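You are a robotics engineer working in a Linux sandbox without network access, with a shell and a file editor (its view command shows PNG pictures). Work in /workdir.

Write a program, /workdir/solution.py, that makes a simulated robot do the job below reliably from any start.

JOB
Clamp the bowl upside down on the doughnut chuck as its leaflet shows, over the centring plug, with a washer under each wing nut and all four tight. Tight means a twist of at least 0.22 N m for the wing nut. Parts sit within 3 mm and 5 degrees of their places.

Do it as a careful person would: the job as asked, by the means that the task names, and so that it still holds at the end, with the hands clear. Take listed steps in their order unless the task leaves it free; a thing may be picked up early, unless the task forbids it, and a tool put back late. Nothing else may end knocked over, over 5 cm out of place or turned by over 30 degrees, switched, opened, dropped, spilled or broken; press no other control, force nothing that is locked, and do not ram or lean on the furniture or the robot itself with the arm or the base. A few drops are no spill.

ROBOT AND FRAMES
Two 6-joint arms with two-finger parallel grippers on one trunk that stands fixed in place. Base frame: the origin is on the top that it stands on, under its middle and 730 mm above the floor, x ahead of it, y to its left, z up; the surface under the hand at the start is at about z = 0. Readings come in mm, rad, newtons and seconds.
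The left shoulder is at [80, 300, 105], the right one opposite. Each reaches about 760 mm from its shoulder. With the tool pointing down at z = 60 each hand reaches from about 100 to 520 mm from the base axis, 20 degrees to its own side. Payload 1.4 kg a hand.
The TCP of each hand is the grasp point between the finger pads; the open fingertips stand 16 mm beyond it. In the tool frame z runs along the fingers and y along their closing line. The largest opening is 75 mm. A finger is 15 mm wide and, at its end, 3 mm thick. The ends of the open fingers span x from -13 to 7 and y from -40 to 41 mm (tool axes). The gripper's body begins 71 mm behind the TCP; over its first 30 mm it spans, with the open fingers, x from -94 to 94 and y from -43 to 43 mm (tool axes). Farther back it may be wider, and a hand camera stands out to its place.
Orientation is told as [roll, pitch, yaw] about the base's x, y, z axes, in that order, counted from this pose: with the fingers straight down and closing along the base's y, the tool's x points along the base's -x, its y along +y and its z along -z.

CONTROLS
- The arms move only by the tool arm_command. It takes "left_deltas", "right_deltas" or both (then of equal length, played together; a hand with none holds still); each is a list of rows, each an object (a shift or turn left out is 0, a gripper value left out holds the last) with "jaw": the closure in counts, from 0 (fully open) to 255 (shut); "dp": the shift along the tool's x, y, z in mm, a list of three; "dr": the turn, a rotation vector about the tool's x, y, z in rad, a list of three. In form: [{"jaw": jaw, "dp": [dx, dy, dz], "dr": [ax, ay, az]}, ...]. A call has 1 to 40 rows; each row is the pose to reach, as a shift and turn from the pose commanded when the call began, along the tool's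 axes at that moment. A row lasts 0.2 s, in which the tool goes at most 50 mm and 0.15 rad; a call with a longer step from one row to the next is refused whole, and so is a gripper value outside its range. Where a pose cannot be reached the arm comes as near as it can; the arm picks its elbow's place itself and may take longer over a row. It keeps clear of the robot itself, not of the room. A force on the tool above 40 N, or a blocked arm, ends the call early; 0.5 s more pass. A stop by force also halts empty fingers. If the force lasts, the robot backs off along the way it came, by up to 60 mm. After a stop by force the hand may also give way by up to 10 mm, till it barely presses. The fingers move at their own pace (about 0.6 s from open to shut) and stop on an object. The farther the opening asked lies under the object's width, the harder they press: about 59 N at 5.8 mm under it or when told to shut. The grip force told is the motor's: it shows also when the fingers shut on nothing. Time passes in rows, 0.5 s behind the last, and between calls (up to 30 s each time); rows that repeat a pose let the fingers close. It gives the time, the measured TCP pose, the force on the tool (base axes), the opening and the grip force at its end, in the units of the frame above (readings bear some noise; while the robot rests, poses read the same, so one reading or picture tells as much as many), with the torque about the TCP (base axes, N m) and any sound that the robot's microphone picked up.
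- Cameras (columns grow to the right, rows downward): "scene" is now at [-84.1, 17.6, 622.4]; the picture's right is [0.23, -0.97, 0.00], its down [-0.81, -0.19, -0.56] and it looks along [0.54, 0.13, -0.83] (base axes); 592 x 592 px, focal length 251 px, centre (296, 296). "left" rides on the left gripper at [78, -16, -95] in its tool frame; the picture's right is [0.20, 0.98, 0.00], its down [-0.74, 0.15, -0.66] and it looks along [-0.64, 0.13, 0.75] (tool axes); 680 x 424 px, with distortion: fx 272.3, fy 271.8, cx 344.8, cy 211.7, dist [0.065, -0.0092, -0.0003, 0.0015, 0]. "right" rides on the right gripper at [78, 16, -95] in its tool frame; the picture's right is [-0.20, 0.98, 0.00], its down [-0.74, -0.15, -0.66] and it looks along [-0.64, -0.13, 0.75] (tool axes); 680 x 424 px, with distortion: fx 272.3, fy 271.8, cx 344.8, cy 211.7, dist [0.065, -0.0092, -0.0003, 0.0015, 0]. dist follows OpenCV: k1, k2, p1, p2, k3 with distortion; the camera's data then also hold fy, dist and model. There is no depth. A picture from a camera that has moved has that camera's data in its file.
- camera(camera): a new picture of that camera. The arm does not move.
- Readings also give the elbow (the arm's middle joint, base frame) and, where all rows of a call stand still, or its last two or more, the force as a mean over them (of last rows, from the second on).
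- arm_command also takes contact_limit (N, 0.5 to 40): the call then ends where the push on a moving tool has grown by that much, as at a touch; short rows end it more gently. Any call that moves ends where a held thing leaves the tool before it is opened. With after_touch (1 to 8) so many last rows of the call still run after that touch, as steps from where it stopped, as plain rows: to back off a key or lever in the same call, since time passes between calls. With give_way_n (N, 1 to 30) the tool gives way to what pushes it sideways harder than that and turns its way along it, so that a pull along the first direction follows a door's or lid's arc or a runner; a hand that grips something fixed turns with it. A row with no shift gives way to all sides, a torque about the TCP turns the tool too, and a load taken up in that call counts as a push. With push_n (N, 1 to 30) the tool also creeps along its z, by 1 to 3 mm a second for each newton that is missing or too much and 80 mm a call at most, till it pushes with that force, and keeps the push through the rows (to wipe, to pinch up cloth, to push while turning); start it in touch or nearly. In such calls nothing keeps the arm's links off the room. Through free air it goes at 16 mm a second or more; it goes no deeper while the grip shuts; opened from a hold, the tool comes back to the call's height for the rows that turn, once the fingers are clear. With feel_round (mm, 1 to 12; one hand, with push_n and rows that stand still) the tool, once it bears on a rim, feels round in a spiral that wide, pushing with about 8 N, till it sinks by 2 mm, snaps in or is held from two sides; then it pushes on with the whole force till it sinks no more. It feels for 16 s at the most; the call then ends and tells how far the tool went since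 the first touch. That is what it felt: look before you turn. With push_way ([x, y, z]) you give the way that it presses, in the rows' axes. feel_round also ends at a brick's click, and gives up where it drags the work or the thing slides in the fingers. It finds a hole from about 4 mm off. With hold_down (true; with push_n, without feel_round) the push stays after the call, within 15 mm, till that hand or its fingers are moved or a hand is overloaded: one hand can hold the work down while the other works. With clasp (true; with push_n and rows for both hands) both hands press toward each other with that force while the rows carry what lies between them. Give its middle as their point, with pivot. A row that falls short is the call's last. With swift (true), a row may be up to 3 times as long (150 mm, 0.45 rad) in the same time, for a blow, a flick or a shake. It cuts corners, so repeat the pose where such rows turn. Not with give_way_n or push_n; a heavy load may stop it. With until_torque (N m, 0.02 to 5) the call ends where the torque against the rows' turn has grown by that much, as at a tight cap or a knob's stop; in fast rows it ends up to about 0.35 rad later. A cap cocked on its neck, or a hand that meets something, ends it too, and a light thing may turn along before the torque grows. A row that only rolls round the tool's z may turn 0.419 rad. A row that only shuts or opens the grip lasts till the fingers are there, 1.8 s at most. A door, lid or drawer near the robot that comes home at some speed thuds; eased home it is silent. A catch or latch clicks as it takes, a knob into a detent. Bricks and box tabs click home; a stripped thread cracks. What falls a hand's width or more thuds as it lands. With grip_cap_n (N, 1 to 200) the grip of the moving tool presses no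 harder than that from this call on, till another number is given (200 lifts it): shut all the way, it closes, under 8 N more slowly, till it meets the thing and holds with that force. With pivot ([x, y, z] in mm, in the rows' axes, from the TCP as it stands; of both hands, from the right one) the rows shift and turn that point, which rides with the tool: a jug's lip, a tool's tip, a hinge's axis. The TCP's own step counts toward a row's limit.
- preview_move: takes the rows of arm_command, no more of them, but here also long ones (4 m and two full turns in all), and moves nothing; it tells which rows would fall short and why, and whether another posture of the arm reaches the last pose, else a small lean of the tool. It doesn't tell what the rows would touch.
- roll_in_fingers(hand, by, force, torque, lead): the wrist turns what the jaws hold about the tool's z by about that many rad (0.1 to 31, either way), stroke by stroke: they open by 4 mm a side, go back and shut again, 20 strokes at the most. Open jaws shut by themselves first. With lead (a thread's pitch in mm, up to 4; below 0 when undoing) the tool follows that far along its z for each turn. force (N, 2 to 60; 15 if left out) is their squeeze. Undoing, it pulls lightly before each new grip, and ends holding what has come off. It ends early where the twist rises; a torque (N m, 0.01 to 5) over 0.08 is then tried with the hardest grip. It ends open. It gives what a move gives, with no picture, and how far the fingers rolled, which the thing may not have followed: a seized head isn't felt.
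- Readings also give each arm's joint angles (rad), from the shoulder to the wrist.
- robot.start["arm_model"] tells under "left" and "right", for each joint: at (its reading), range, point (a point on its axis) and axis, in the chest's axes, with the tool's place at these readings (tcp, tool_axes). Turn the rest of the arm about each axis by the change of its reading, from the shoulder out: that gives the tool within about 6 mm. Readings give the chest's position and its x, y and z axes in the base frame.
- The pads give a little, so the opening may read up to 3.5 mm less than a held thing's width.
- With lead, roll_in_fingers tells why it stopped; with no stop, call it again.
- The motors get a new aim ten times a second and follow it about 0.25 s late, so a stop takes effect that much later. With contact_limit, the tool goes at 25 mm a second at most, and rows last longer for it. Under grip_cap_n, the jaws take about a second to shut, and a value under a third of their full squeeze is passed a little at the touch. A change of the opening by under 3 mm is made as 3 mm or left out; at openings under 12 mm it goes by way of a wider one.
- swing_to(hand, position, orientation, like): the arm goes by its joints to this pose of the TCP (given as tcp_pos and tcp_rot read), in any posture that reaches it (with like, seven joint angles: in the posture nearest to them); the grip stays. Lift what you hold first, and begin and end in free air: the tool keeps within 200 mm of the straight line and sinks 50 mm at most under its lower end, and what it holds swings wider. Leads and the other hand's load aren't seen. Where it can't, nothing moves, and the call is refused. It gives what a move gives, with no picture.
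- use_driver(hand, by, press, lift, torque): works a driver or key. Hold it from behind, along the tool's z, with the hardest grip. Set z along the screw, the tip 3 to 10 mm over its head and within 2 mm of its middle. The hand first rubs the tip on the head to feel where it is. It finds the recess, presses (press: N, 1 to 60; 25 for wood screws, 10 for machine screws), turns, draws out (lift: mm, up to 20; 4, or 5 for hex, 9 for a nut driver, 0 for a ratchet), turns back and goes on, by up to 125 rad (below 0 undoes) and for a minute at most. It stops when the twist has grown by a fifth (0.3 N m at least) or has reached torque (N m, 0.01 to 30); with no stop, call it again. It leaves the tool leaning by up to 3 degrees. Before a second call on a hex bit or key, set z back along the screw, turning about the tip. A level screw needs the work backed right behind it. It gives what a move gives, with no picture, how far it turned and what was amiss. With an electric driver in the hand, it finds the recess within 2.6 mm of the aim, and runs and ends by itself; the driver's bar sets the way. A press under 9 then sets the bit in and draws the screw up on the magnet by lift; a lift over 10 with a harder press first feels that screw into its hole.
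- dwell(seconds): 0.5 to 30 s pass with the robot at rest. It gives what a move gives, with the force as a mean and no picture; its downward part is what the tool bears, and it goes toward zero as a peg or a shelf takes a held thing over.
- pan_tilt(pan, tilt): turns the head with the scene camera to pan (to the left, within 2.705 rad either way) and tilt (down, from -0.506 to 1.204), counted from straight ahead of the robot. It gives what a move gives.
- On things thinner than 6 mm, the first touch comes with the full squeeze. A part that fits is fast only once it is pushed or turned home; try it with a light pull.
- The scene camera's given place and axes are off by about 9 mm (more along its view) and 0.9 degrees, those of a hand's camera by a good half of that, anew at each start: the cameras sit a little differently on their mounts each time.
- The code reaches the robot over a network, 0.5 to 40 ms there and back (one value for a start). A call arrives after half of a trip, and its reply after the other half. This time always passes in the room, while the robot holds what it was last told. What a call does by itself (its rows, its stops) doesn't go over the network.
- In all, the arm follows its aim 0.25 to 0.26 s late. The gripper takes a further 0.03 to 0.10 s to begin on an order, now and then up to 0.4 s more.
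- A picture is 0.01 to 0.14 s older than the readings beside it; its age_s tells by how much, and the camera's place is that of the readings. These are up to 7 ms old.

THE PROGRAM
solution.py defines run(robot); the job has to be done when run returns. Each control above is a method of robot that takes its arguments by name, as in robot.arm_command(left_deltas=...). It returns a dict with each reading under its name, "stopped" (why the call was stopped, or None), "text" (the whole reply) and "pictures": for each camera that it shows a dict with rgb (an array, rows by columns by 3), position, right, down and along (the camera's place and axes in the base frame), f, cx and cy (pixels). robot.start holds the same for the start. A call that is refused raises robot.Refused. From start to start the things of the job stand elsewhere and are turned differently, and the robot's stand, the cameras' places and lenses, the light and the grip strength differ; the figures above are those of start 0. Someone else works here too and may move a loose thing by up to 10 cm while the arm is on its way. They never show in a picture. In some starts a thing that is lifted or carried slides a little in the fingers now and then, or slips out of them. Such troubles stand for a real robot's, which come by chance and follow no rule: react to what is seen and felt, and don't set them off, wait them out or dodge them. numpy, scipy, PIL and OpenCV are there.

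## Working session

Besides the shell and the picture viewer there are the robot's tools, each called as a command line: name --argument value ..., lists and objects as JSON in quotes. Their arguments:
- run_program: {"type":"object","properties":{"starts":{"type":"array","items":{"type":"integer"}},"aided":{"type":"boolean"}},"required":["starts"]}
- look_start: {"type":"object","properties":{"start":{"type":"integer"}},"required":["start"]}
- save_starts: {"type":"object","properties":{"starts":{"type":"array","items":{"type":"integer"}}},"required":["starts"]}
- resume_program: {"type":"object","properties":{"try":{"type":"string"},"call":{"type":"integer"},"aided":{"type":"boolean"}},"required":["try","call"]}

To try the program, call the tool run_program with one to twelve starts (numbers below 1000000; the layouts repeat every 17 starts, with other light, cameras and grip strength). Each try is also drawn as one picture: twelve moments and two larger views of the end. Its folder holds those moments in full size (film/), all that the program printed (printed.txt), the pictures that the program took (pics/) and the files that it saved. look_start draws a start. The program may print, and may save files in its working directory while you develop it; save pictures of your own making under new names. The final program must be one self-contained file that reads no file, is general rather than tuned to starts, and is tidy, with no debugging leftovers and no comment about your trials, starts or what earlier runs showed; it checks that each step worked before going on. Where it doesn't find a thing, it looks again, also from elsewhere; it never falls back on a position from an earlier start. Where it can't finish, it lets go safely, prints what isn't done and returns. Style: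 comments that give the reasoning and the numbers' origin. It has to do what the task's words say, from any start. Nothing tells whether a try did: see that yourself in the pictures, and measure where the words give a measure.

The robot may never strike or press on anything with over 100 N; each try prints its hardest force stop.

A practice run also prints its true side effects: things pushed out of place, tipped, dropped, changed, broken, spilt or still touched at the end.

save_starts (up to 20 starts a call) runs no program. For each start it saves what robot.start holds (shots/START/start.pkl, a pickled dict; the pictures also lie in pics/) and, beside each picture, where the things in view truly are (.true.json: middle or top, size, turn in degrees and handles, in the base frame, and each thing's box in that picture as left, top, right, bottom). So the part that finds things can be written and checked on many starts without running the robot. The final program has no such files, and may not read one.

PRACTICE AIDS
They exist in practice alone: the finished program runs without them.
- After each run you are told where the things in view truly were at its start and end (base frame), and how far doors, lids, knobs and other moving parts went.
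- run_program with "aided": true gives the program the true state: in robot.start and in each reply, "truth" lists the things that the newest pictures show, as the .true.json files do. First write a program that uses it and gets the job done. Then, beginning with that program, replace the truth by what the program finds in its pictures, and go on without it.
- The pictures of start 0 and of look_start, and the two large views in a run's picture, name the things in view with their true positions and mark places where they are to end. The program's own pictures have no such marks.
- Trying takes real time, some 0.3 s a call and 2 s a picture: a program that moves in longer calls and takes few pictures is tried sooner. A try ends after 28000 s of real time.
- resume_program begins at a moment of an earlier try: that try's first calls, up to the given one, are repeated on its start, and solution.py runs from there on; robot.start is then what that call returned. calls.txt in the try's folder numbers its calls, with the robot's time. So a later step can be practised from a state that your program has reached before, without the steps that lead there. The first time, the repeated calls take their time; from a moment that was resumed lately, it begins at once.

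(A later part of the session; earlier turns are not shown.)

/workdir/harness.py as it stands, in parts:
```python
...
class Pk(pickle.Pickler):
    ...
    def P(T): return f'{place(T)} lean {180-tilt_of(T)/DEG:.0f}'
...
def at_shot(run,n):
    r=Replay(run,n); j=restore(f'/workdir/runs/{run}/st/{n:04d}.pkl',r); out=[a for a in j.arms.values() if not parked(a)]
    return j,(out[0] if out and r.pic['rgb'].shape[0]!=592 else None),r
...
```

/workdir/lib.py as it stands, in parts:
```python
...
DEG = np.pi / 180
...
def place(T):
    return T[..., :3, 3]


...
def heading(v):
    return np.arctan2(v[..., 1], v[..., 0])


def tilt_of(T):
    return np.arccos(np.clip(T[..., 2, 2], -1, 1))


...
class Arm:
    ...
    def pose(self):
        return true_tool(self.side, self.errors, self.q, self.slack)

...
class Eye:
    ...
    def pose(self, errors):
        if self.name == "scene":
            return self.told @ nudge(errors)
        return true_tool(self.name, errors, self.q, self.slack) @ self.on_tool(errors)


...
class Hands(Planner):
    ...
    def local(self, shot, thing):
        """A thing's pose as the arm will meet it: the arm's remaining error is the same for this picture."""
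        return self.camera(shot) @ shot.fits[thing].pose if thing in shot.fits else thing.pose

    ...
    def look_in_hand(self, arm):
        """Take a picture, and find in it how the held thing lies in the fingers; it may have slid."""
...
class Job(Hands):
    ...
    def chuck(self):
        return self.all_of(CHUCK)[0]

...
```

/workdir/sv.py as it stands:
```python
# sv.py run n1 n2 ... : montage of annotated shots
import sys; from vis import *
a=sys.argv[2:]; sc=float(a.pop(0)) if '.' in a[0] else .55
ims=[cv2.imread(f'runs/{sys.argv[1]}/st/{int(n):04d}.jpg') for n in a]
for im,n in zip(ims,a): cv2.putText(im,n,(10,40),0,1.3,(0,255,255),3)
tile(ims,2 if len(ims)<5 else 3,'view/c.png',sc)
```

View /workdir/view/layouts.png

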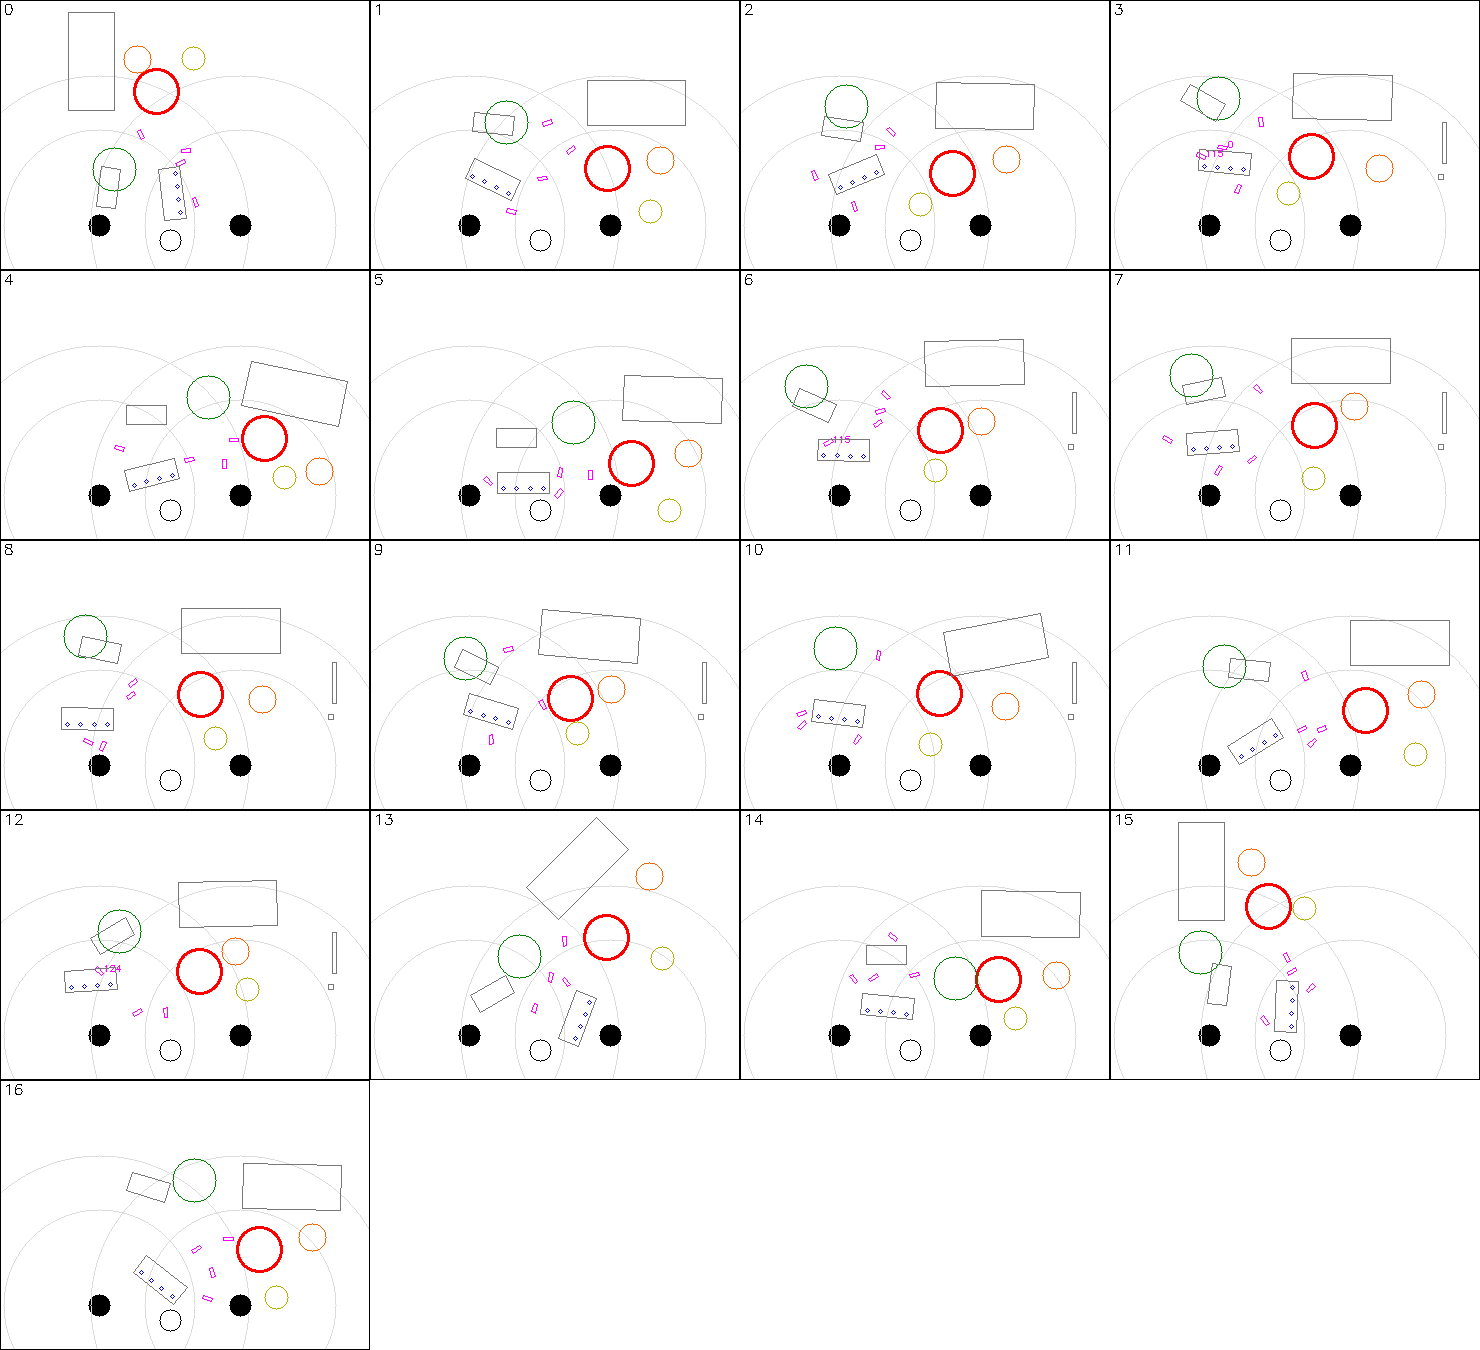

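```bash
cd /workdir; python3 sv.py 042_start28 0.5 130 145 160 175; cat > t36.py <<'EOF'
from harness import *
for run,n in (('042_start28',145),('042_start28',160),('042_start28',175),('038_start28',185),('038_start28',201)):
    j,arm,r=at_shot(run,n); shot=j.look_in_hand(arm); P=arm.pose@arm.hold
    u=[u for u in r.truth if 'ring' in u['name'] and 'rest' not in u['name']][0]
    print(n,place(P),round(heading(P[:3,0])/DEG,1),round(tilt_of(P)/DEG,1),u['centre'],u['yaw'],u['tilt'],'chuck',place(j.chuck.pose),round(heading(j.chuck.pose[:3,0])/DEG,2),[ (t.kind.name,(place(j.local(shot,t))-place(t.pose)).round(1)) for t in shot.fits])
EOF
python3 t36.py
```

```text
145 [ 304.7  -380.75  117.41] -91.2 0.9 [305.0, -385.0, 61.0] 134.0 0 chuck [ 305.06 -384.6    -0.49] 89.9 [('leaflet', array([-0.3, -0.3,  0.4])), ('bowl', array([0.2, 0.3, 0. ]))]
160 [ 304.49 -384.89  118.25] -89.7 4.1 [305.0, -385.0, 61.0] 134.0 0 chuck [ 305.03 -384.59   -0.5 ] 89.9 [('leaflet', array([-0.7, -0.5,  0.7])), ('bowl', array([-0. ,  0.3,  0.4]))]
175 [ 306.35 -384.04  121.74] -81.6 4.9 [305.0, -385.0, 61.0] 134.0 0 chuck [ 305.03 -384.6    -0.5 ] 89.9 [('leaflet', array([-0.7, -0.6,  0.5])), ('bowl', array([-0., -0., -0.]))]
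185 [ 305.19 -382.31  118.52] -89.5 0.6 [305.0, -385.0, 61.0] 143.0 0 chuck [ 305.09 -384.89   -0.4 ] 89.97 [('chuck', array([-0.1, -0.1, -0.2])), ('leaflet', array([-0.3, -0.2,  0.7])), ('bowl', array([0.3, 0.7, 0.1]))]
201 [ 304.47 -385.37  117.63] -90.2 0.6 [305.0, -385.0, 61.0] 143.0 0 chuck [ 305.1  -384.9    -0.43] 89.98 [('leaflet', array([-0.5, -0.2,  0.4])), ('bowl', array([-0. ,  0.5,  0.1]))]
```

View /workdir/view/c.png

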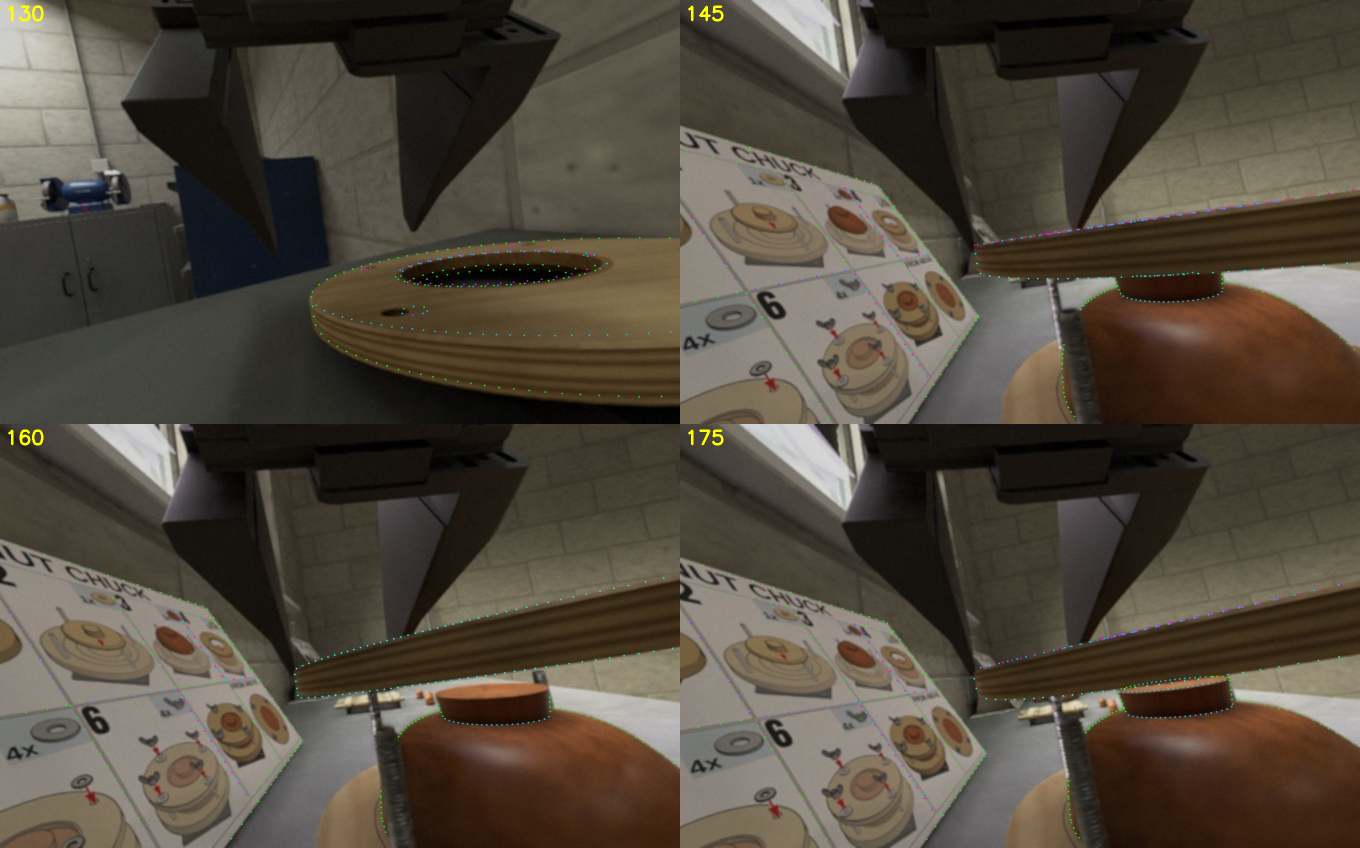

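```bash
cd /workdir; ls; wc -l src/*.py; cat harness.py; cat dev_full.py; cat build.py
```

```text
__pycache__
arr.py
build.py
cal.py
cal3.pkl
calall.py
data
dev.py
dev_full.py
dm.py
e1.py
e2.py
ed.py
exp.py
exp_nut.py
exp_rub.py
ext.py
fitk.py
geo.py
harness.py
kin.py
layouts.py
lib.py
lib_v0.py
lib_v1.py
mont.py
pics
pk.py
runs
sfit.py
sfm.py
shapefit.py
shots
slips.py
sm.py
solution.py
src
src_v0
start0
sv.py
t1.py
t10.py
t11.py
t12.py
t13.py
t14.py
t15.py
t16.py
t17.py
t18.py
t19.py
t2.py
t20.py
t21.py
t22.out
t22.py
t23.py
t24.py
t25.py
t26.py
t27.py
t28.py
t29.py
t3.py
t30.py
t31.py
t32.py
t33.py
t34.py
t35.py
t36.py
t4.py
t5.py
t6.py
t7.py
t8.py
t9.py
truthlib.py
view
vis.py
why.py
why2.py
   186 src/a_base.py
   115 src/b_shapes.py
   128 src/c_space.py
   198 src/d_arm.py
   130 src/e_parts.py
   135 src/f_bench.py
   175 src/g_sight.py
   124 src/h_calib.py
   115 src/i_look.py
   253 src/j_survey.py
   120 src/k_plan.py
   128 src/l_hands.py
   117 src/m_job.py
   187 src/n_nuts.py
    57 src/o_run.py
  2168 total
"""Development wrapper: counts calls, checkpoints state, draws fits, compares with the truth."""
import types,sys,os,time,pickle,io,traceback; sys.path.insert(0,'/workdir')
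import lib; from vis import *
cv2.setNumThreads(1)
NAMED={k:v for k,v in vars(lib).items() if isinstance(v,Kind)}
class Rec:
    def __init__(s,robot,n=0): s._r=robot;s.start=robot.start;s.n=n;s.last=robot.start;s.Refused=robot.Refused;s.truth=[];s.pic=None;s.t=0
    def __getattr__(s,name):
        if name.startswith('_'): raise AttributeError
        def f(**k):
            if s.n>LIMIT: raise SystemError('too many calls')
            r=getattr(s._r,name)(**k);s.n+=1;s.t=r.get('time_s',s.t)
            if 'left_tcp_pos' in r: s.last=r
            if name=='camera': s.pic=r['pictures'][k['camera']];s.truth=r.get('truth',[])
            x=[l for l in r['text'].split('\n') if l and not l.startswith(('left_','right_','chest','head','time_s','stops so')) and 'joints allow' not in l]
            if name!='camera' and x: log('  >',x,r.get('left_joint angles'),r.get('right_joint angles'))
            return r
        return f
RB=None; QUIET=False; LIMIT=2200
def log(*a):
    with open('log.txt','a') as f: print(RB.n if RB else '',*a,file=f)
def say(*a): log(*a); print(RB.n,*a)
class Pk(pickle.Pickler):
    def persistent_id(s,o):
        if isinstance(o,Rec): return 'robot'
        if isinstance(o,Kind): return next(k for k,v in NAMED.items() if v is o)
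        if o is FLAT: return 'FLAT'
def save(job,path):
    with open(path,'wb') as f: Pk(f).dump(job)
def restore(path,robot=None):
    class U(pickle.Unpickler):
        def persistent_load(s,i): return robot if i=='robot' else getattr(lib,i)
    return U(open(path,'rb')).load()
def centre(t): return apply(t.pose,[[0,0,next((h for k,h in KINDS.values() if k is t.kind),0)]])[0]
def versus(t,truth):
    c=[u for u in truth if KINDS.get(u['name'],(0,))[0] is t.kind]
    if not c: return None
    u=min(c,key=lambda u:np.linalg.norm(centre(t)-u['centre'])); return centre(t)-u['centre'],u
def wrapm(cls,name,before=None,after=None):
    f=getattr(cls,name)
    def g(s,*a,**k):
        if before: before(s,*a,**k)
        r=f(s,*a,**k)
        if after: after(s,r,*a,**k)
        return r
    setattr(cls,name,g)
def hook(robot,n=0):
    global RB; RB=Rec(robot,n); os.makedirs('st',exist_ok=True)
    def shot_before(s,arm=None): s._state=None
    def looked(s,shot,arm=None):
        im=bgr(RB.pic,2)
        for t in s.things:
            if t in shot.fits: draw(im,shot.view,t.kind,shot.fits[t].pose,s.blockers(shot,t),sc=2,n=300)
            elif t.misses: draw(im,shot.view,t.kind,inv(s.camera(shot))@t.pose,s.blockers(shot,t),(0,0,255),sc=2,n=100)
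        cv2.imwrite(f'st/{RB.n:04d}.jpg',im[::-1,::-1] if arm else im,[1,80])
        log('look',shot.eye.name,*[f'{t.kind.name[:5]} {f.merit:.2f}' for t,f in shot.fits.items()],'| miss',*[t.kind.name[:5] for t in s.things if t.misses])
    wrapm(Survey,'look',after=looked)
    def preshoot(s,arm=None): pickle.dump(None,io.BytesIO()); save(s,'st/tmp.pkl')
    def shotdone(s,shot,arm=None): os.rename('st/tmp.pkl',f'st/{RB.n:04d}.pkl'); pickle.dump((pack(RB.pic),RB.truth),open(f'st/{RB.n:04d}.pic','wb'))
    wrapm(Lookout,'shoot',preshoot,shotdone)
    wrapm(Survey,'adopt',after=lambda s,t,shot,kind,fit:log('adopt',kind.name,f'{fit.merit:.2f}',centre(t)))
    wrapm(Survey,'lose',before=lambda s,t:say('lose',t.kind.name,centre(t)))
    wrapm(Survey,'find',before=lambda s,k:log('find',k.name))
    wrapm(Survey,'search_further',before=lambda s,k:log('search',k.name))
    wrapm(Survey,'look_closely',before=lambda s,k,p,*a:log('close look',k.name,place(p)))
    def P(T): return f'{place(T)} lean {180-tilt_of(T)/DEG:.0f}'
    def planned(s,leg,things,g): log('plan',leg.arm.side,leg.thing.kind.name,P(leg.thing.pose@leg.take@leg.grasp),'w',leg.width,'->',None if leg.put is None else (P(leg.put@leg.grasp),f'tilt {tilt_of(leg.put)/DEG:.0f}'))
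    wrapm(Planner,'plan',after=planned)
    wrapm(Arm,'shut',after=lambda a,r,f:log('shut',r,a.squeeze,P(a.pose)))
    wrapm(Arm,'settle',before=lambda a,*x,**k:setattr(a,'_n',RB.n),after=lambda a,r,*x,**k:log(f'settle {r:.2f} in {RB.n-a._n}'))
    def inhand(s,shot,arm):
        d=gap(arm._h,arm.hold); u=types.SimpleNamespace(kind=arm.held,pose=arm.pose@arm.hold); v=versus(u,RB.truth)
        log('in hand',d[:3],d[3:]/DEG,'vs truth',v and v[0]); path=f'st/{RB.n:04d}.jpg'; im=np.ascontiguousarray(cv2.imread(path)[::-1,::-1])
        draw(im,shot.view,arm.held,inv(shot.eye.on_tool(arm.errors))@arm.hold,shot.robot[:1],(255,255,0),2,300); cv2.imwrite(path,im[::-1,::-1],[1,80])
    wrapm(Hands,'look_in_hand',before=lambda s,a:setattr(a,'_h',a.hold.copy()),after=inhand)
    wrapm(Job,'lower',after=lambda s,r,a,t,h:log(f'lower to {h} stays {s.height(a,t)-h:.1f}',a.exerted(place(a.hold))))
    wrapm(Job,'rub',after=lambda s,r,a,t,w:log('rub',w,place(inv(t)@a.pose@a.hold)-TOUCH[a.held]*UP))
    def seated(s,r,kind,at=0):
        t=s.things[-1]; v=versus(t,RB.truth); say('seated',kind.name,place(inv(s.chuck.pose)@t.pose),f'tilt {tilt_of(t.pose)/DEG:.1f}',v and (v[0],v[1]['tilt']))
    wrapm(Job,'seat',after=seated)
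    def driven(s,r,at,angle,feeling):
        n=s.nut_on(at); v=n and versus(n,RB.truth); (log if not feeling or QUIET else say)('drive',STUDS.index(at),f'{angle/DEG:.0f} -> {r[0]/DEG:.0f}',r[1],n and f'z {n.pose[2,3]:.1f} yaw {heading(n.pose[:3,0])/DEG:.0f} seen {len(n.sights)}',v and (v[1]['centre'][2],v[1]['yaw']))
    wrapm(Clamping,'drive',after=driven)
    wrapm(Clamping,'stroke',after=lambda s,r,a,p,angle,f:log(f'stroke {a.side} {angle/DEG:.0f} -> {r[1]/DEG:.0f} z {r[0][2,3]:.1f} twist {a.twist:.2f} {-a.exerted(place(a.hold))[3]:.2f} w {a.width}'))
    wrapm(Clamping,'reach_nut',after=lambda s,r,*a:log('reach',r[0].side,'turn',r[2],'lean',LEANS[r[3]]))
    return RB
class Replay:
    """Stands in for the robot at a stored shot."""
    def __init__(s,run,n): s.pic,s.truth=pickle.load(open(f'/workdir/runs/{run}/st/{n:04d}.pic','rb')); s.pic=unpack(s.pic)
    def camera(s,camera): return {'pictures':{camera:s.pic}}
def at_shot(run,n):
    r=Replay(run,n); j=restore(f'/workdir/runs/{run}/st/{n:04d}.pkl',r); out=[a for a in j.arms.values() if not parked(a)]
    return j,(out[0] if out and r.pic['rgb'].shape[0]!=592 else None),r
def mark(j,tag=''): save(j,f'st/mark{RB.n}.pkl'); say('MARK',tag,f'robot {RB.t:.0f}s')
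def go(j,first=0,last=99):
    """Runs the job's steps with a mark after each."""
    for k,(name,*step) in list(enumerate(j.steps()))[first:last]:
        t=time.process_time()
        try: j.persist(*step)
        except Exception: say('FAILED',k,name,traceback.format_exc()[-500:]); return False
        save(j,f'st/mark{RB.n}.pkl'); log('MARK next',k+1,'after',name,f'robot {RB.t:.0f}s cpu {time.process_time()-t:.0f}s')
    say(f'FINISHED robot {RB.t:.0f}s cpu {time.process_time():.0f}s'); return True
def resume(robot,run,n):
    rb=hook(robot,n); j=restore(f'/workdir/runs/{run}/st/mark{n}.pkl',rb); l,r=j.arms.values(); l.other,r.other=r,l; return j
_init=Setback.__init__
def _si(s,*a): _init(s,*a); RB and say('SETBACK',str(a[0])[:90])
Setback.__init__=_si
PLAYS=[]
def _pb(a,postures,*x,**k): a._b=(a.q.copy(),a.aim.copy())
def _pa(a,r,postures,*x,**k):
    if RB: pickle.dump((RB.n,a.side,*a._b,np.array(postures)[-2:],a.aim.copy(),a.q.copy(),a.strain(a.q),sys._getframe(2).f_code.co_name),open('plays.pkl','ab'))
wrapm(Arm,'play',_pb,_pa)
def plays(run):
    f=open(f'/workdir/runs/{run}/plays.pkl','rb'); out=[]
    while f.peek(1): out.append(pickle.load(f))
    return out
import sys; sys.path.insert(0,'/workdir')
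from harness import *
import harness; harness.QUIET=True
def run(robot): go(Worker(hook(robot)))
import glob,sys
src=''.join(open(f).read() for f in sorted(glob.glob('/workdir/src/*.py')))
open('/workdir/lib.py','w').write(src)
if 'final' in sys.argv: open('/workdir/solution.py','w').write(src)
```

```bash
cd /workdir; cat src/a_base.py src/b_shapes.py src/c_space.py
```

```text
"""Clamp a bowl on a doughnut chuck: plug, bowl, ring, four washers, four wing nuts.

Lengths are in mm, angles in rad, forces in N; a pose is a 4x4 matrix in the robot's base frame.
"""
import collections
import contextlib
import functools
import itertools

import cv2
import numpy as np
from scipy.linalg import block_diag
from scipy.ndimage import median_filter, uniform_filter
from scipy.spatial import ConvexHull
from scipy.spatial.transform import Rotation

DEG = np.pi / 180
X, Y, Z = 0, 1, 2
UP = np.array([0.0, 0.0, 1.0])


class Setback(Exception):
    """A step did not work out; it can be tried again after a fresh look."""


# ---------------------------------------------------------------- poses

def unit(v):
    return v / np.maximum(np.linalg.norm(v, axis=-1, keepdims=True), 1e-12)


def wrap(angle, period=2 * np.pi):
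    return (angle + period / 2) % period - period / 2


def rot(axis, angle):
    """Turn about a coordinate axis; an array of angles gives an array of poses."""
    i, j = (axis + 1) % 3, (axis + 2) % 3
    T = np.zeros(np.shape(angle) + (4, 4))
    T[..., axis, axis] = T[..., 3, 3] = 1
    T[..., i, i] = T[..., j, j] = np.cos(angle)
    T[..., j, i] = np.sin(angle)
    T[..., i, j] = -T[..., j, i]
    return T


def shift(x=0.0, y=0.0, z=0.0):
    T = np.zeros(np.broadcast(x, y, z).shape + (4, 4)) + np.eye(4)
    T[..., 0, 3], T[..., 1, 3], T[..., 2, 3] = x, y, z
    return T


def nudge(step):
    """Pose of a step [shift, rotation vector]."""
    step = np.asarray(step, float)
    T = shift(step[..., 0], step[..., 1], step[..., 2])
    T[..., :3, :3] = Rotation.from_rotvec(step[..., 3:].reshape(-1, 3)).as_matrix().reshape(T[..., :3, :3].shape)
    return T


def step_of(T):
    """Inverse of nudge."""
    turn = Rotation.from_matrix(T[..., :3, :3].reshape(-1, 3, 3)).as_rotvec()
    return np.concatenate([T[..., :3, 3], turn.reshape(T[..., :3, 3].shape)], axis=-1)


def gap(A, B):
    """Shift and turn that take A to B, along the base's axes."""
    return np.r_[B[:3, 3] - A[:3, 3], Rotation.from_matrix(B[:3, :3] @ A[:3, :3].T).as_rotvec()]


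def moved(T, step):
    """T after such a shift and turn."""
    out = nudge(step) @ T
    out[:3, 3] = T[:3, 3] + step[:3]
    return out


def inv(T):
    return np.linalg.inv(T)


def place(T):
    return T[..., :3, 3]


def apply(T, points):
    return np.asarray(points, float) @ np.swapaxes(T[..., :3, :3], -1, -2) + T[..., None, :3, 3]


def heading(v):
    return np.arctan2(v[..., 1], v[..., 0])


def tilt_of(T):
    return np.arccos(np.clip(T[..., 2, 2], -1, 1))


def level(T):
    """The upright pose with the same place and heading."""
    return shift(*place(T)) @ rot(Z, heading(T[:3, X]))


def between(A, B, count):
    """Poses on the straight way from A (left out) to B."""
    step = step_of(inv(A) @ B)
    return A @ nudge(np.linspace(0, 1, count + 1)[1:, None] * step)


def pointing(yaw, lean=0.0, side=0.0):
    """Tool axes: fingers down, then leaning outward along the yaw, and sideways."""
    return rot(Z, yaw) @ rot(Y, -np.asarray(lean)) @ rot(X, side) @ rot(Y, np.pi)


# ---------------------------------------------------------------- kinematics

# Link offsets, joint axes and ranges as robot.start["arm_model"] gives them, with all six
# angles counted the same way on both arms.
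LINKS = [((0, 0, 0), Z), ((20, 0, 0), Y), ((0, 0, 264), Y), ((-60, 0, 245), Y), ((0, 0, 74), X), ((0, 0, 0), Z)]
FLANGE_TO_TCP = shift(44, 0, 166.3)
SHOULDER = {"left": shift(60, 300, 105), "right": shift(60, -300, 105)}
UPPER_ARM, FOREARM, ELBOW_BEND = 264.0, np.hypot(60, 245), np.arctan2(60, 245)
# The first joint is kept to the half in front; the elbow is kept off the stretched arm.
LOWEST = np.array([-2.5, -1.536, ELBOW_BEND + 0.12, -1.536, -1.536, -2.059])
HIGHEST = np.array([2.5, 2.059, 3.054, 1.536, 1.536, 2.059])


def frames(side, q):
    """Poses of the six links and, last, of the TCP; q may be an array of postures."""
    T, out = SHOULDER[side], []
    for j, (offset, axis) in enumerate(LINKS):
        T = T @ shift(*offset) @ rot(axis, q[..., j])
        out.append(T)
    return np.stack(out + [T @ FLANGE_TO_TCP], axis=-3)


def forward(side, q):
    return frames(side, q)[..., 6, :, :]


def inverse(side, T):
    """Joint angles for tool poses, elbow up; NaN beyond reach."""
    W = inv(SHOULDER[side]) @ T @ inv(FLANGE_TO_TCP)
    q0 = heading(place(W))
    W = rot(Z, -q0) @ W
    pitch = np.arctan2(W[..., 0, 2], W[..., 2, 2]) % (2 * np.pi)
    q4 = -np.arcsin(np.clip(W[..., 1, 2], -1, 1))
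    q5 = np.arctan2(W[..., 1, 0], W[..., 1, 1])
    r = W[..., 0, 3] - 20 - 74 * np.sin(pitch)
    z = W[..., 2, 3] - 74 * np.cos(pitch)
    cosine = (r * r + z * z - UPPER_ARM ** 2 - FOREARM ** 2) / (2 * UPPER_ARM * FOREARM)
    bend = np.arccos(np.where(np.abs(cosine) <= 1, cosine, np.nan))
    q1 = np.arctan2(r, z) - np.arctan2(FOREARM * np.sin(bend), UPPER_ARM + FOREARM * np.cos(bend))
    q2 = bend + ELBOW_BEND
    return np.stack([q0, q1, q2, pitch - q1 - q2, q4, q5], axis=-1)


def joint_axes(F):
    return np.stack([F[..., j, :3, axis] for j, (_, axis) in enumerate(LINKS)], axis=-2)


def jacobian(side, q, point=(0, 0, 0)):
    """Motion [shift, turn] of a point that rides with the tool, per joint."""
    F = frames(side, q)
    axes = joint_axes(F)
    return np.vstack([np.cross(axes, apply(F[6], [point]) - place(F[:6])).T, axes.T])


def room_left(q):
    """How far the nearest joint is from its end; negative beyond reach."""
    return np.nan_to_num(np.minimum(q - LOWEST, HIGHEST - q).min(axis=-1), nan=-1.0)


# Rough link masses (kg) with their link and centre. They only shape the sag; its size is fitted.
MASSES = [(1.2, 1, (0, 0, 132)), (1.0, 2, (-30, 0, 122)), (0.4, 3, (0, 0, 37)), (0.35, 4, (0, 0, 15)),
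          (0.7, 5, (4, 0, 76))]


def weight_torque(side, q):
    """What the arm's own weight asks of each joint, in N m."""
    F = frames(side, q)
    axes, torque = joint_axes(F), np.zeros(np.shape(q))
    for mass, link, centre in MASSES:
        lever = apply(F[..., link, :, :], [centre]) - place(F[..., :link + 1, :, :])
        torque[..., :link + 1] += (axes[..., :link + 1, :] * np.cross(lever, -9.81e-3 * mass * UP)).sum(-1)
    return torque


# ---------------------------------------------------------------- shapes

def loft(sections):
    """Corners and triangles of a skin over polygons that run anticlockwise; the last joins the first."""
    count, sides = np.shape(sections)[:2]
    here, onward = np.arange(sides), (np.arange(sides) + 1) % sides
    faces = []
    for k in range(count):
        low, high = k * sides, (k + 1) % count * sides
        faces += [np.c_[low + here, low + onward, high + onward], np.c_[low + here, high + onward, high + here]]
    return np.reshape(sections, (-1, 3)), np.vstack(faces)


def capped(sections):
    sections = np.array(sections, float)
    bottom, top = [0.999 * end.mean(0) + 0.001 * end for end in sections[[0, -1]]]
    return loft([bottom, *sections, top])


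def lathe(profile, sides, at=(0, 0, 0)):
    """A body of revolution; profile is a closed loop of (radius, height)."""
    angle = np.arange(sides) * 2 * np.pi / sides
    grow = 1 + (np.pi / sides) ** 2 / 3  # makes the polygon as wide as the circle on average
    circle = grow * np.c_[np.cos(angle), np.sin(angle), 0 * angle]
    return loft([max(r, 0.01) * circle + z * UP + at for r, z in profile])


def rod(radius, bottom, top, sides, at=(0, 0, 0)):
    return lathe([(0, bottom), (radius, bottom), (radius, top), (0, top)], sides, at)


def hull(points):
    points = np.array(points, float)
    wrapped = ConvexHull(points)
    faces = wrapped.simplices.copy()
    a, b, c = points[faces].swapaxes(0, 1)
    inward = (np.cross(b - a, c - a) * wrapped.equations[:, :3]).sum(1) < 0
    faces[inward] = faces[inward, ::-1]
    return points, faces


def brick(low, high):
    return hull(list(itertools.product(*zip(low, high))))


class Shape:
    """A triangle mesh that tells which edges a camera sees of it, and what it hides."""

    def __init__(self, *parts, crease=0.7, glossy=False):
        self.glossy = glossy
        starts = np.cumsum([0] + [len(corners) for corners, _ in parts])
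        self.corners = np.vstack([corners for corners, _ in parts])
        faces = np.vstack([faces + start for (_, faces), start in zip(parts, starts)])
        self.triangles = self.corners[faces]
        a, b, c = self.triangles.swapaxes(0, 1)
        self.normals = unit(np.cross(b - a, c - a))
        # Each edge occurs twice, once in each of its two triangles.
        edges = np.sort(faces[:, [0, 1, 1, 2, 2, 0]].reshape(-1, 2), axis=1)
        order = np.lexsort(edges.T)
        self.edges, self.sides = edges[order[::2]], (order // 3).reshape(-1, 2)
        self.sharp = self.normals[self.sides].prod(axis=1).sum(axis=1) < crease
        self.middle = (self.corners.min(0) + self.corners.max(0)) / 2
        self.radius = np.linalg.norm(self.corners - self.middle, axis=1).max()

    def facing(self, eye):
        return ((eye - self.triangles[:, 0]) * self.normals).sum(1) > 0

    def visible_edges(self, eye, up):
        """The ends of the silhouette's edges and of the creases in front, their apparent length, their weight."""
        facing = self.facing(eye)
        front = facing[self.sides]
        rim = front[:, 0] != front[:, 1]
        shown = rim | (self.sharp & front[:, 0])
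        a, b = unit(self.corners[self.edges[shown]] - eye).swapaxes(0, 1)
        length = np.linalg.norm(a - b, axis=1)
        # A crease often does not show. Nor does the far edge of a strip only a few pixels wide.
        rays = unit(self.triangles[self.sides[shown]] - eye)
        breadth = (np.abs(np.linalg.det(rays)) * front[shown]).max(1) / (length + 1e-9)
        weight = np.where(rim[shown], 1.0, 0.6)
        if self.glossy:
            # Bare metal is bright where it mirrors the ceiling, and looks like the bench where it mirrors that.
            sight = unit(self.middle - eye)
            mirrored = sight @ up - 2 * (self.normals @ sight) * (self.normals @ up)
            bright = (facing * np.clip((mirrored - 0.25) / 0.4, 0, 1))[self.sides[shown]]
            weight = np.maximum(0.2 * weight, np.abs(bright[:, 0] - bright[:, 1]))
        broad = np.clip(breadth / (0.007 if self.glossy else 0.018), 0.3, 1) ** 2
        return self.edges[shown], length, weight * np.where(self.sharp[shown], broad, 1)

    def outline(self, eye, up, count):
        """About count points on the visible edges: place, direction and weight."""
        edges, length, weight = self.visible_edges(eye, up)
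        a, b = self.corners[edges].swapaxes(0, 1)
        ends = np.cumsum(length)
        spots = (np.arange(count) + 0.5) * ends[-1] / count
        k = np.searchsorted(ends, spots)
        points = b[k] + (a[k] - b[k]) * ((ends[k] - spots) / length[k])[:, None]
        seen = ~self.hides(eye, points)
        return points[seen], unit(b - a)[k[seen]], weight[k[seen]]

    def hides(self, eye, points):
        """Which points lie more than 1.5 mm behind this shape, seen from eye."""
        rays = points - eye
        hidden = np.zeros(len(points), bool)
        near = np.flatnonzero(np.linalg.norm(np.cross(unit(rays), self.middle - eye), axis=1) < self.radius)
        if near.size:
            front = self.facing(eye)
            a, b, c = (self.triangles[front] - eye).swapaxes(0, 1)
            inside = np.logical_and.reduce([rays[near] @ np.cross(u, v).T < 0 for u, v in ((a, b), (b, c), (c, a))])
            i, j = np.nonzero(inside)
            i, normals = near[i], self.normals[front][j]
            share = (normals * a[j]).sum(1) / (normals * rays[i]).sum(1)
            hidden[i[(1 - share) * np.linalg.norm(rays[i], axis=1) > 1.5]] = True
        return hidden


# ---------------------------------------------------------------- room to move

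def crate(low, high, T=np.eye(4), bore=None):
    """An obstacle: the box between two corners in the frame T or, given a bore, the upright tube in that box."""
    low, high = np.array(low, float), np.array(high, float)
    return inv(T @ shift(*(low + high) / 2)), (high - low) / 2, bore


def drum(radius, bottom, top, T=np.eye(4), bore=0.0):
    return crate((-radius, -radius, bottom), (radius, radius, top), T, bore)


def distance_to(obstacles, points):
    """Distance from each point to the nearest obstacle, negative inside."""
    nearest = np.full(points.shape[:-1], 1e3, np.float32)
    points = np.moveaxis(points, -1, 0).astype(np.float32)
    for to_local, half, bore in obstacles:
        x, y, z = np.tensordot(to_local[:3, :3].astype(np.float32), points, 1)
        x, y, z = x + float(to_local[0, 3]), y + float(to_local[1, 3]), z + float(to_local[2, 3])
        if bore is None:
            out = [np.abs(x) - float(half[0]), np.abs(y) - float(half[1])]
        else:
            radius = np.sqrt(x * x + y * y)
            out = [np.maximum(radius - float(half[0]), (bore or -1e3) - radius)]
        out.append(np.abs(z) - float(half[2]))
        inside = np.minimum(np.maximum.reduce(out), 0)
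        np.minimum(nearest, np.sqrt(sum(np.maximum(o, 0) ** 2 for o in out)) + inside, out=nearest)
    return nearest


def beads(start, end, radius):
    """Overlapping balls [x, y, z, radius] along a line."""
    count = int(np.linalg.norm(np.subtract(end, start)) / max(1.2 * radius, 3.5)) + 2
    return np.c_[np.linspace(start, end, count), np.full(count, radius)]


# The hand as the cameras show it, in the tool's frame. A finger is a wedge: its straight edge
# faces the camera, its sloping edge runs back to the gripper's body, and it thickens on the way.
TIP = 16.3
FINGER_EDGE = 5.0
FINGER_SLOPE = [(-62, -94), (-46, -88), (-41, -66), (-31, -51), (-13, -33), (TIP, -5)]
FINGER_THICKNESS = [(-55, 26), (-51, 21), (0, 6), (TIP, 3)]
CAMERA_PLACE = {"left": (78, -16, -95), "right": (78, 16, -95)}


def finger_balls():
    rows = []
    for z in (TIP - 1.6, 11, 6, 0, -8, -18, -30, -43, -56):
        r = np.interp(z, *np.transpose(FINGER_THICKNESS)) / 2
        rows.append(beads((FINGER_EDGE - r, r, z), (np.interp(z, *np.transpose(FINGER_SLOPE)) + r, r, z), r))
    return np.vstack(rows)


FINGER_BALLS = finger_balls()
LINK_BALLS = {1: beads((0, 0, 140), (0, 0, 264), 48), 2: beads((-60, 0, 20), (-60, 0, 245), 42),
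              3: np.vstack([beads((0, 0, 37), (0, 0, 74), 42), beads((-60, 0, 30), (-75, 0, 74), 36), [(-40, 0, 74, 36)]])}


@functools.cache
def hand_balls(side):
    """With the fingers shut; their balls come first."""
    camera = np.add(CAMERA_PLACE[side], (6, 0, -7))
    body = [beads((x, -46, -74), (x, 46, -74), 15) for x in (-80, -56, -32, -8)]
    return np.vstack([FINGER_BALLS, FINGER_BALLS * [1, -1, 1, 1], *body, beads((-44, 0, -105), (-44, 0, -140), 33),
                      beads((0, 0, -110), camera, 13), [[*camera, 20]]])


def arm_balls(side, F, opening, load=None):
    """Centres and radii of the balls that fill an arm, its hand and what it holds."""
    tool = hand_balls(side) if load is None else np.vstack([hand_balls(side), load])
    groups = {**LINK_BALLS, 6: tool}
    centres = [apply(F[..., link, :, :], balls[:, :3]) for link, balls in groups.items()]
    apart = np.multiply.outer(opening, np.repeat([0.5, -0.5], len(FINGER_BALLS)))
    centres[-1][..., :apart.shape[-1], :] += apart[..., None] * F[..., 6, None, :3, Y]
    return np.concatenate(centres, axis=-2), np.concatenate([balls[:, 3] for balls in groups.values()])


# The controller keeps a coarse hand off the same arm's base plate and upper arm. These balls ride with a
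# finger; they and the measures below were fitted to where preview_move falls short, and hold within 5 mm.
GUARDS = np.array([(1, 1, 4, 8), (-29, -8, -34, 26), (1, 9, -36, 11), (-6, 14, -66, 16), (-65, -9, -70, 39)], float)


def own_clearance(side, q, opening):
    F = frames(side, q)
    balls = np.vstack([GUARDS, GUARDS * [1, -1, 1, 1], (-46, 0, -131, 32), (81, 1.1 * CAMERA_PLACE[side][Y], -113, 17)])
    apart = np.multiply.outer(opening, np.repeat([0.5, -0.5, 0], [len(GUARDS), len(GUARDS), 2]))
    centres = apply(F[..., 6, :, :], balls[:, :3]) + apart[..., None] * F[..., 6, None, :3, Y]
    plate, upper = centres - place(SHOULDER[side]) - (2, 0, -63), apply(inv(F[..., 1, :, :]), centres)
    plate[..., Y] -= np.clip(plate[..., Y], -71, 71)
    upper[..., Z] -= np.clip(upper[..., Z], 0, UPPER_ARM)
    room = np.minimum(np.linalg.norm(plate, axis=-1) - 42, np.linalg.norm(upper, axis=-1) - 48) - balls[:, 3]
    # With the wrist over the first joint's axis, the controller could swing that joint either way.
    return np.minimum(room.min(axis=-1), (inv(F[..., 0, :, :]) @ F[..., 4, :, :])[..., X, 3] - 35)


def connect(start, goal, free, rng):
    """Corners of a way through joint space: direct if it is free, else by two random trees."""
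    def reach(a, b):
        way = np.linspace(a, b, int(np.abs(b - a).max() / 0.04) + 2)
        ok = free(way)
        return way[-1] if ok.all() else way[max(np.argmin(ok) - 2, 0)]

    def linked(a, b):
        return np.allclose(reach(a, b), b)

    if linked(start, goal):
        return [start, goal]
    trees = [[[start]], [[goal]]]
    for attempt in range(400):
        # Drawing the upper arm back lifts the hand, so the samples lean that way.
        target = start + rng.random() * (goal - start) + rng.normal(0, 0.15 + attempt / 300, 6) - [0, 0.25, 0.1, 0, 0, 0]
        target = np.clip(target, LOWEST + 0.1, HIGHEST - 0.1)
        ends = []
        for tree in (trees if attempt % 2 else trees[::-1]):
            branch = min(tree, key=lambda b: np.linalg.norm(b[-1] - target))
            ends.append(reach(branch[-1], target))
            tree.append(branch + [ends[-1]])
            target = ends[-1]
        if np.allclose(*ends):
            corners, way = trees[0][-1] + trees[1][-1][-2::-1], [start]
            at = 0
            while at < len(corners) - 1:
                at = next((k for k in range(len(corners) - 1, at + 1, -1) if linked(corners[at], corners[k])), at + 1)
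                way.append(corners[at])
            return way
    raise Setback("no free way for the arm")
```

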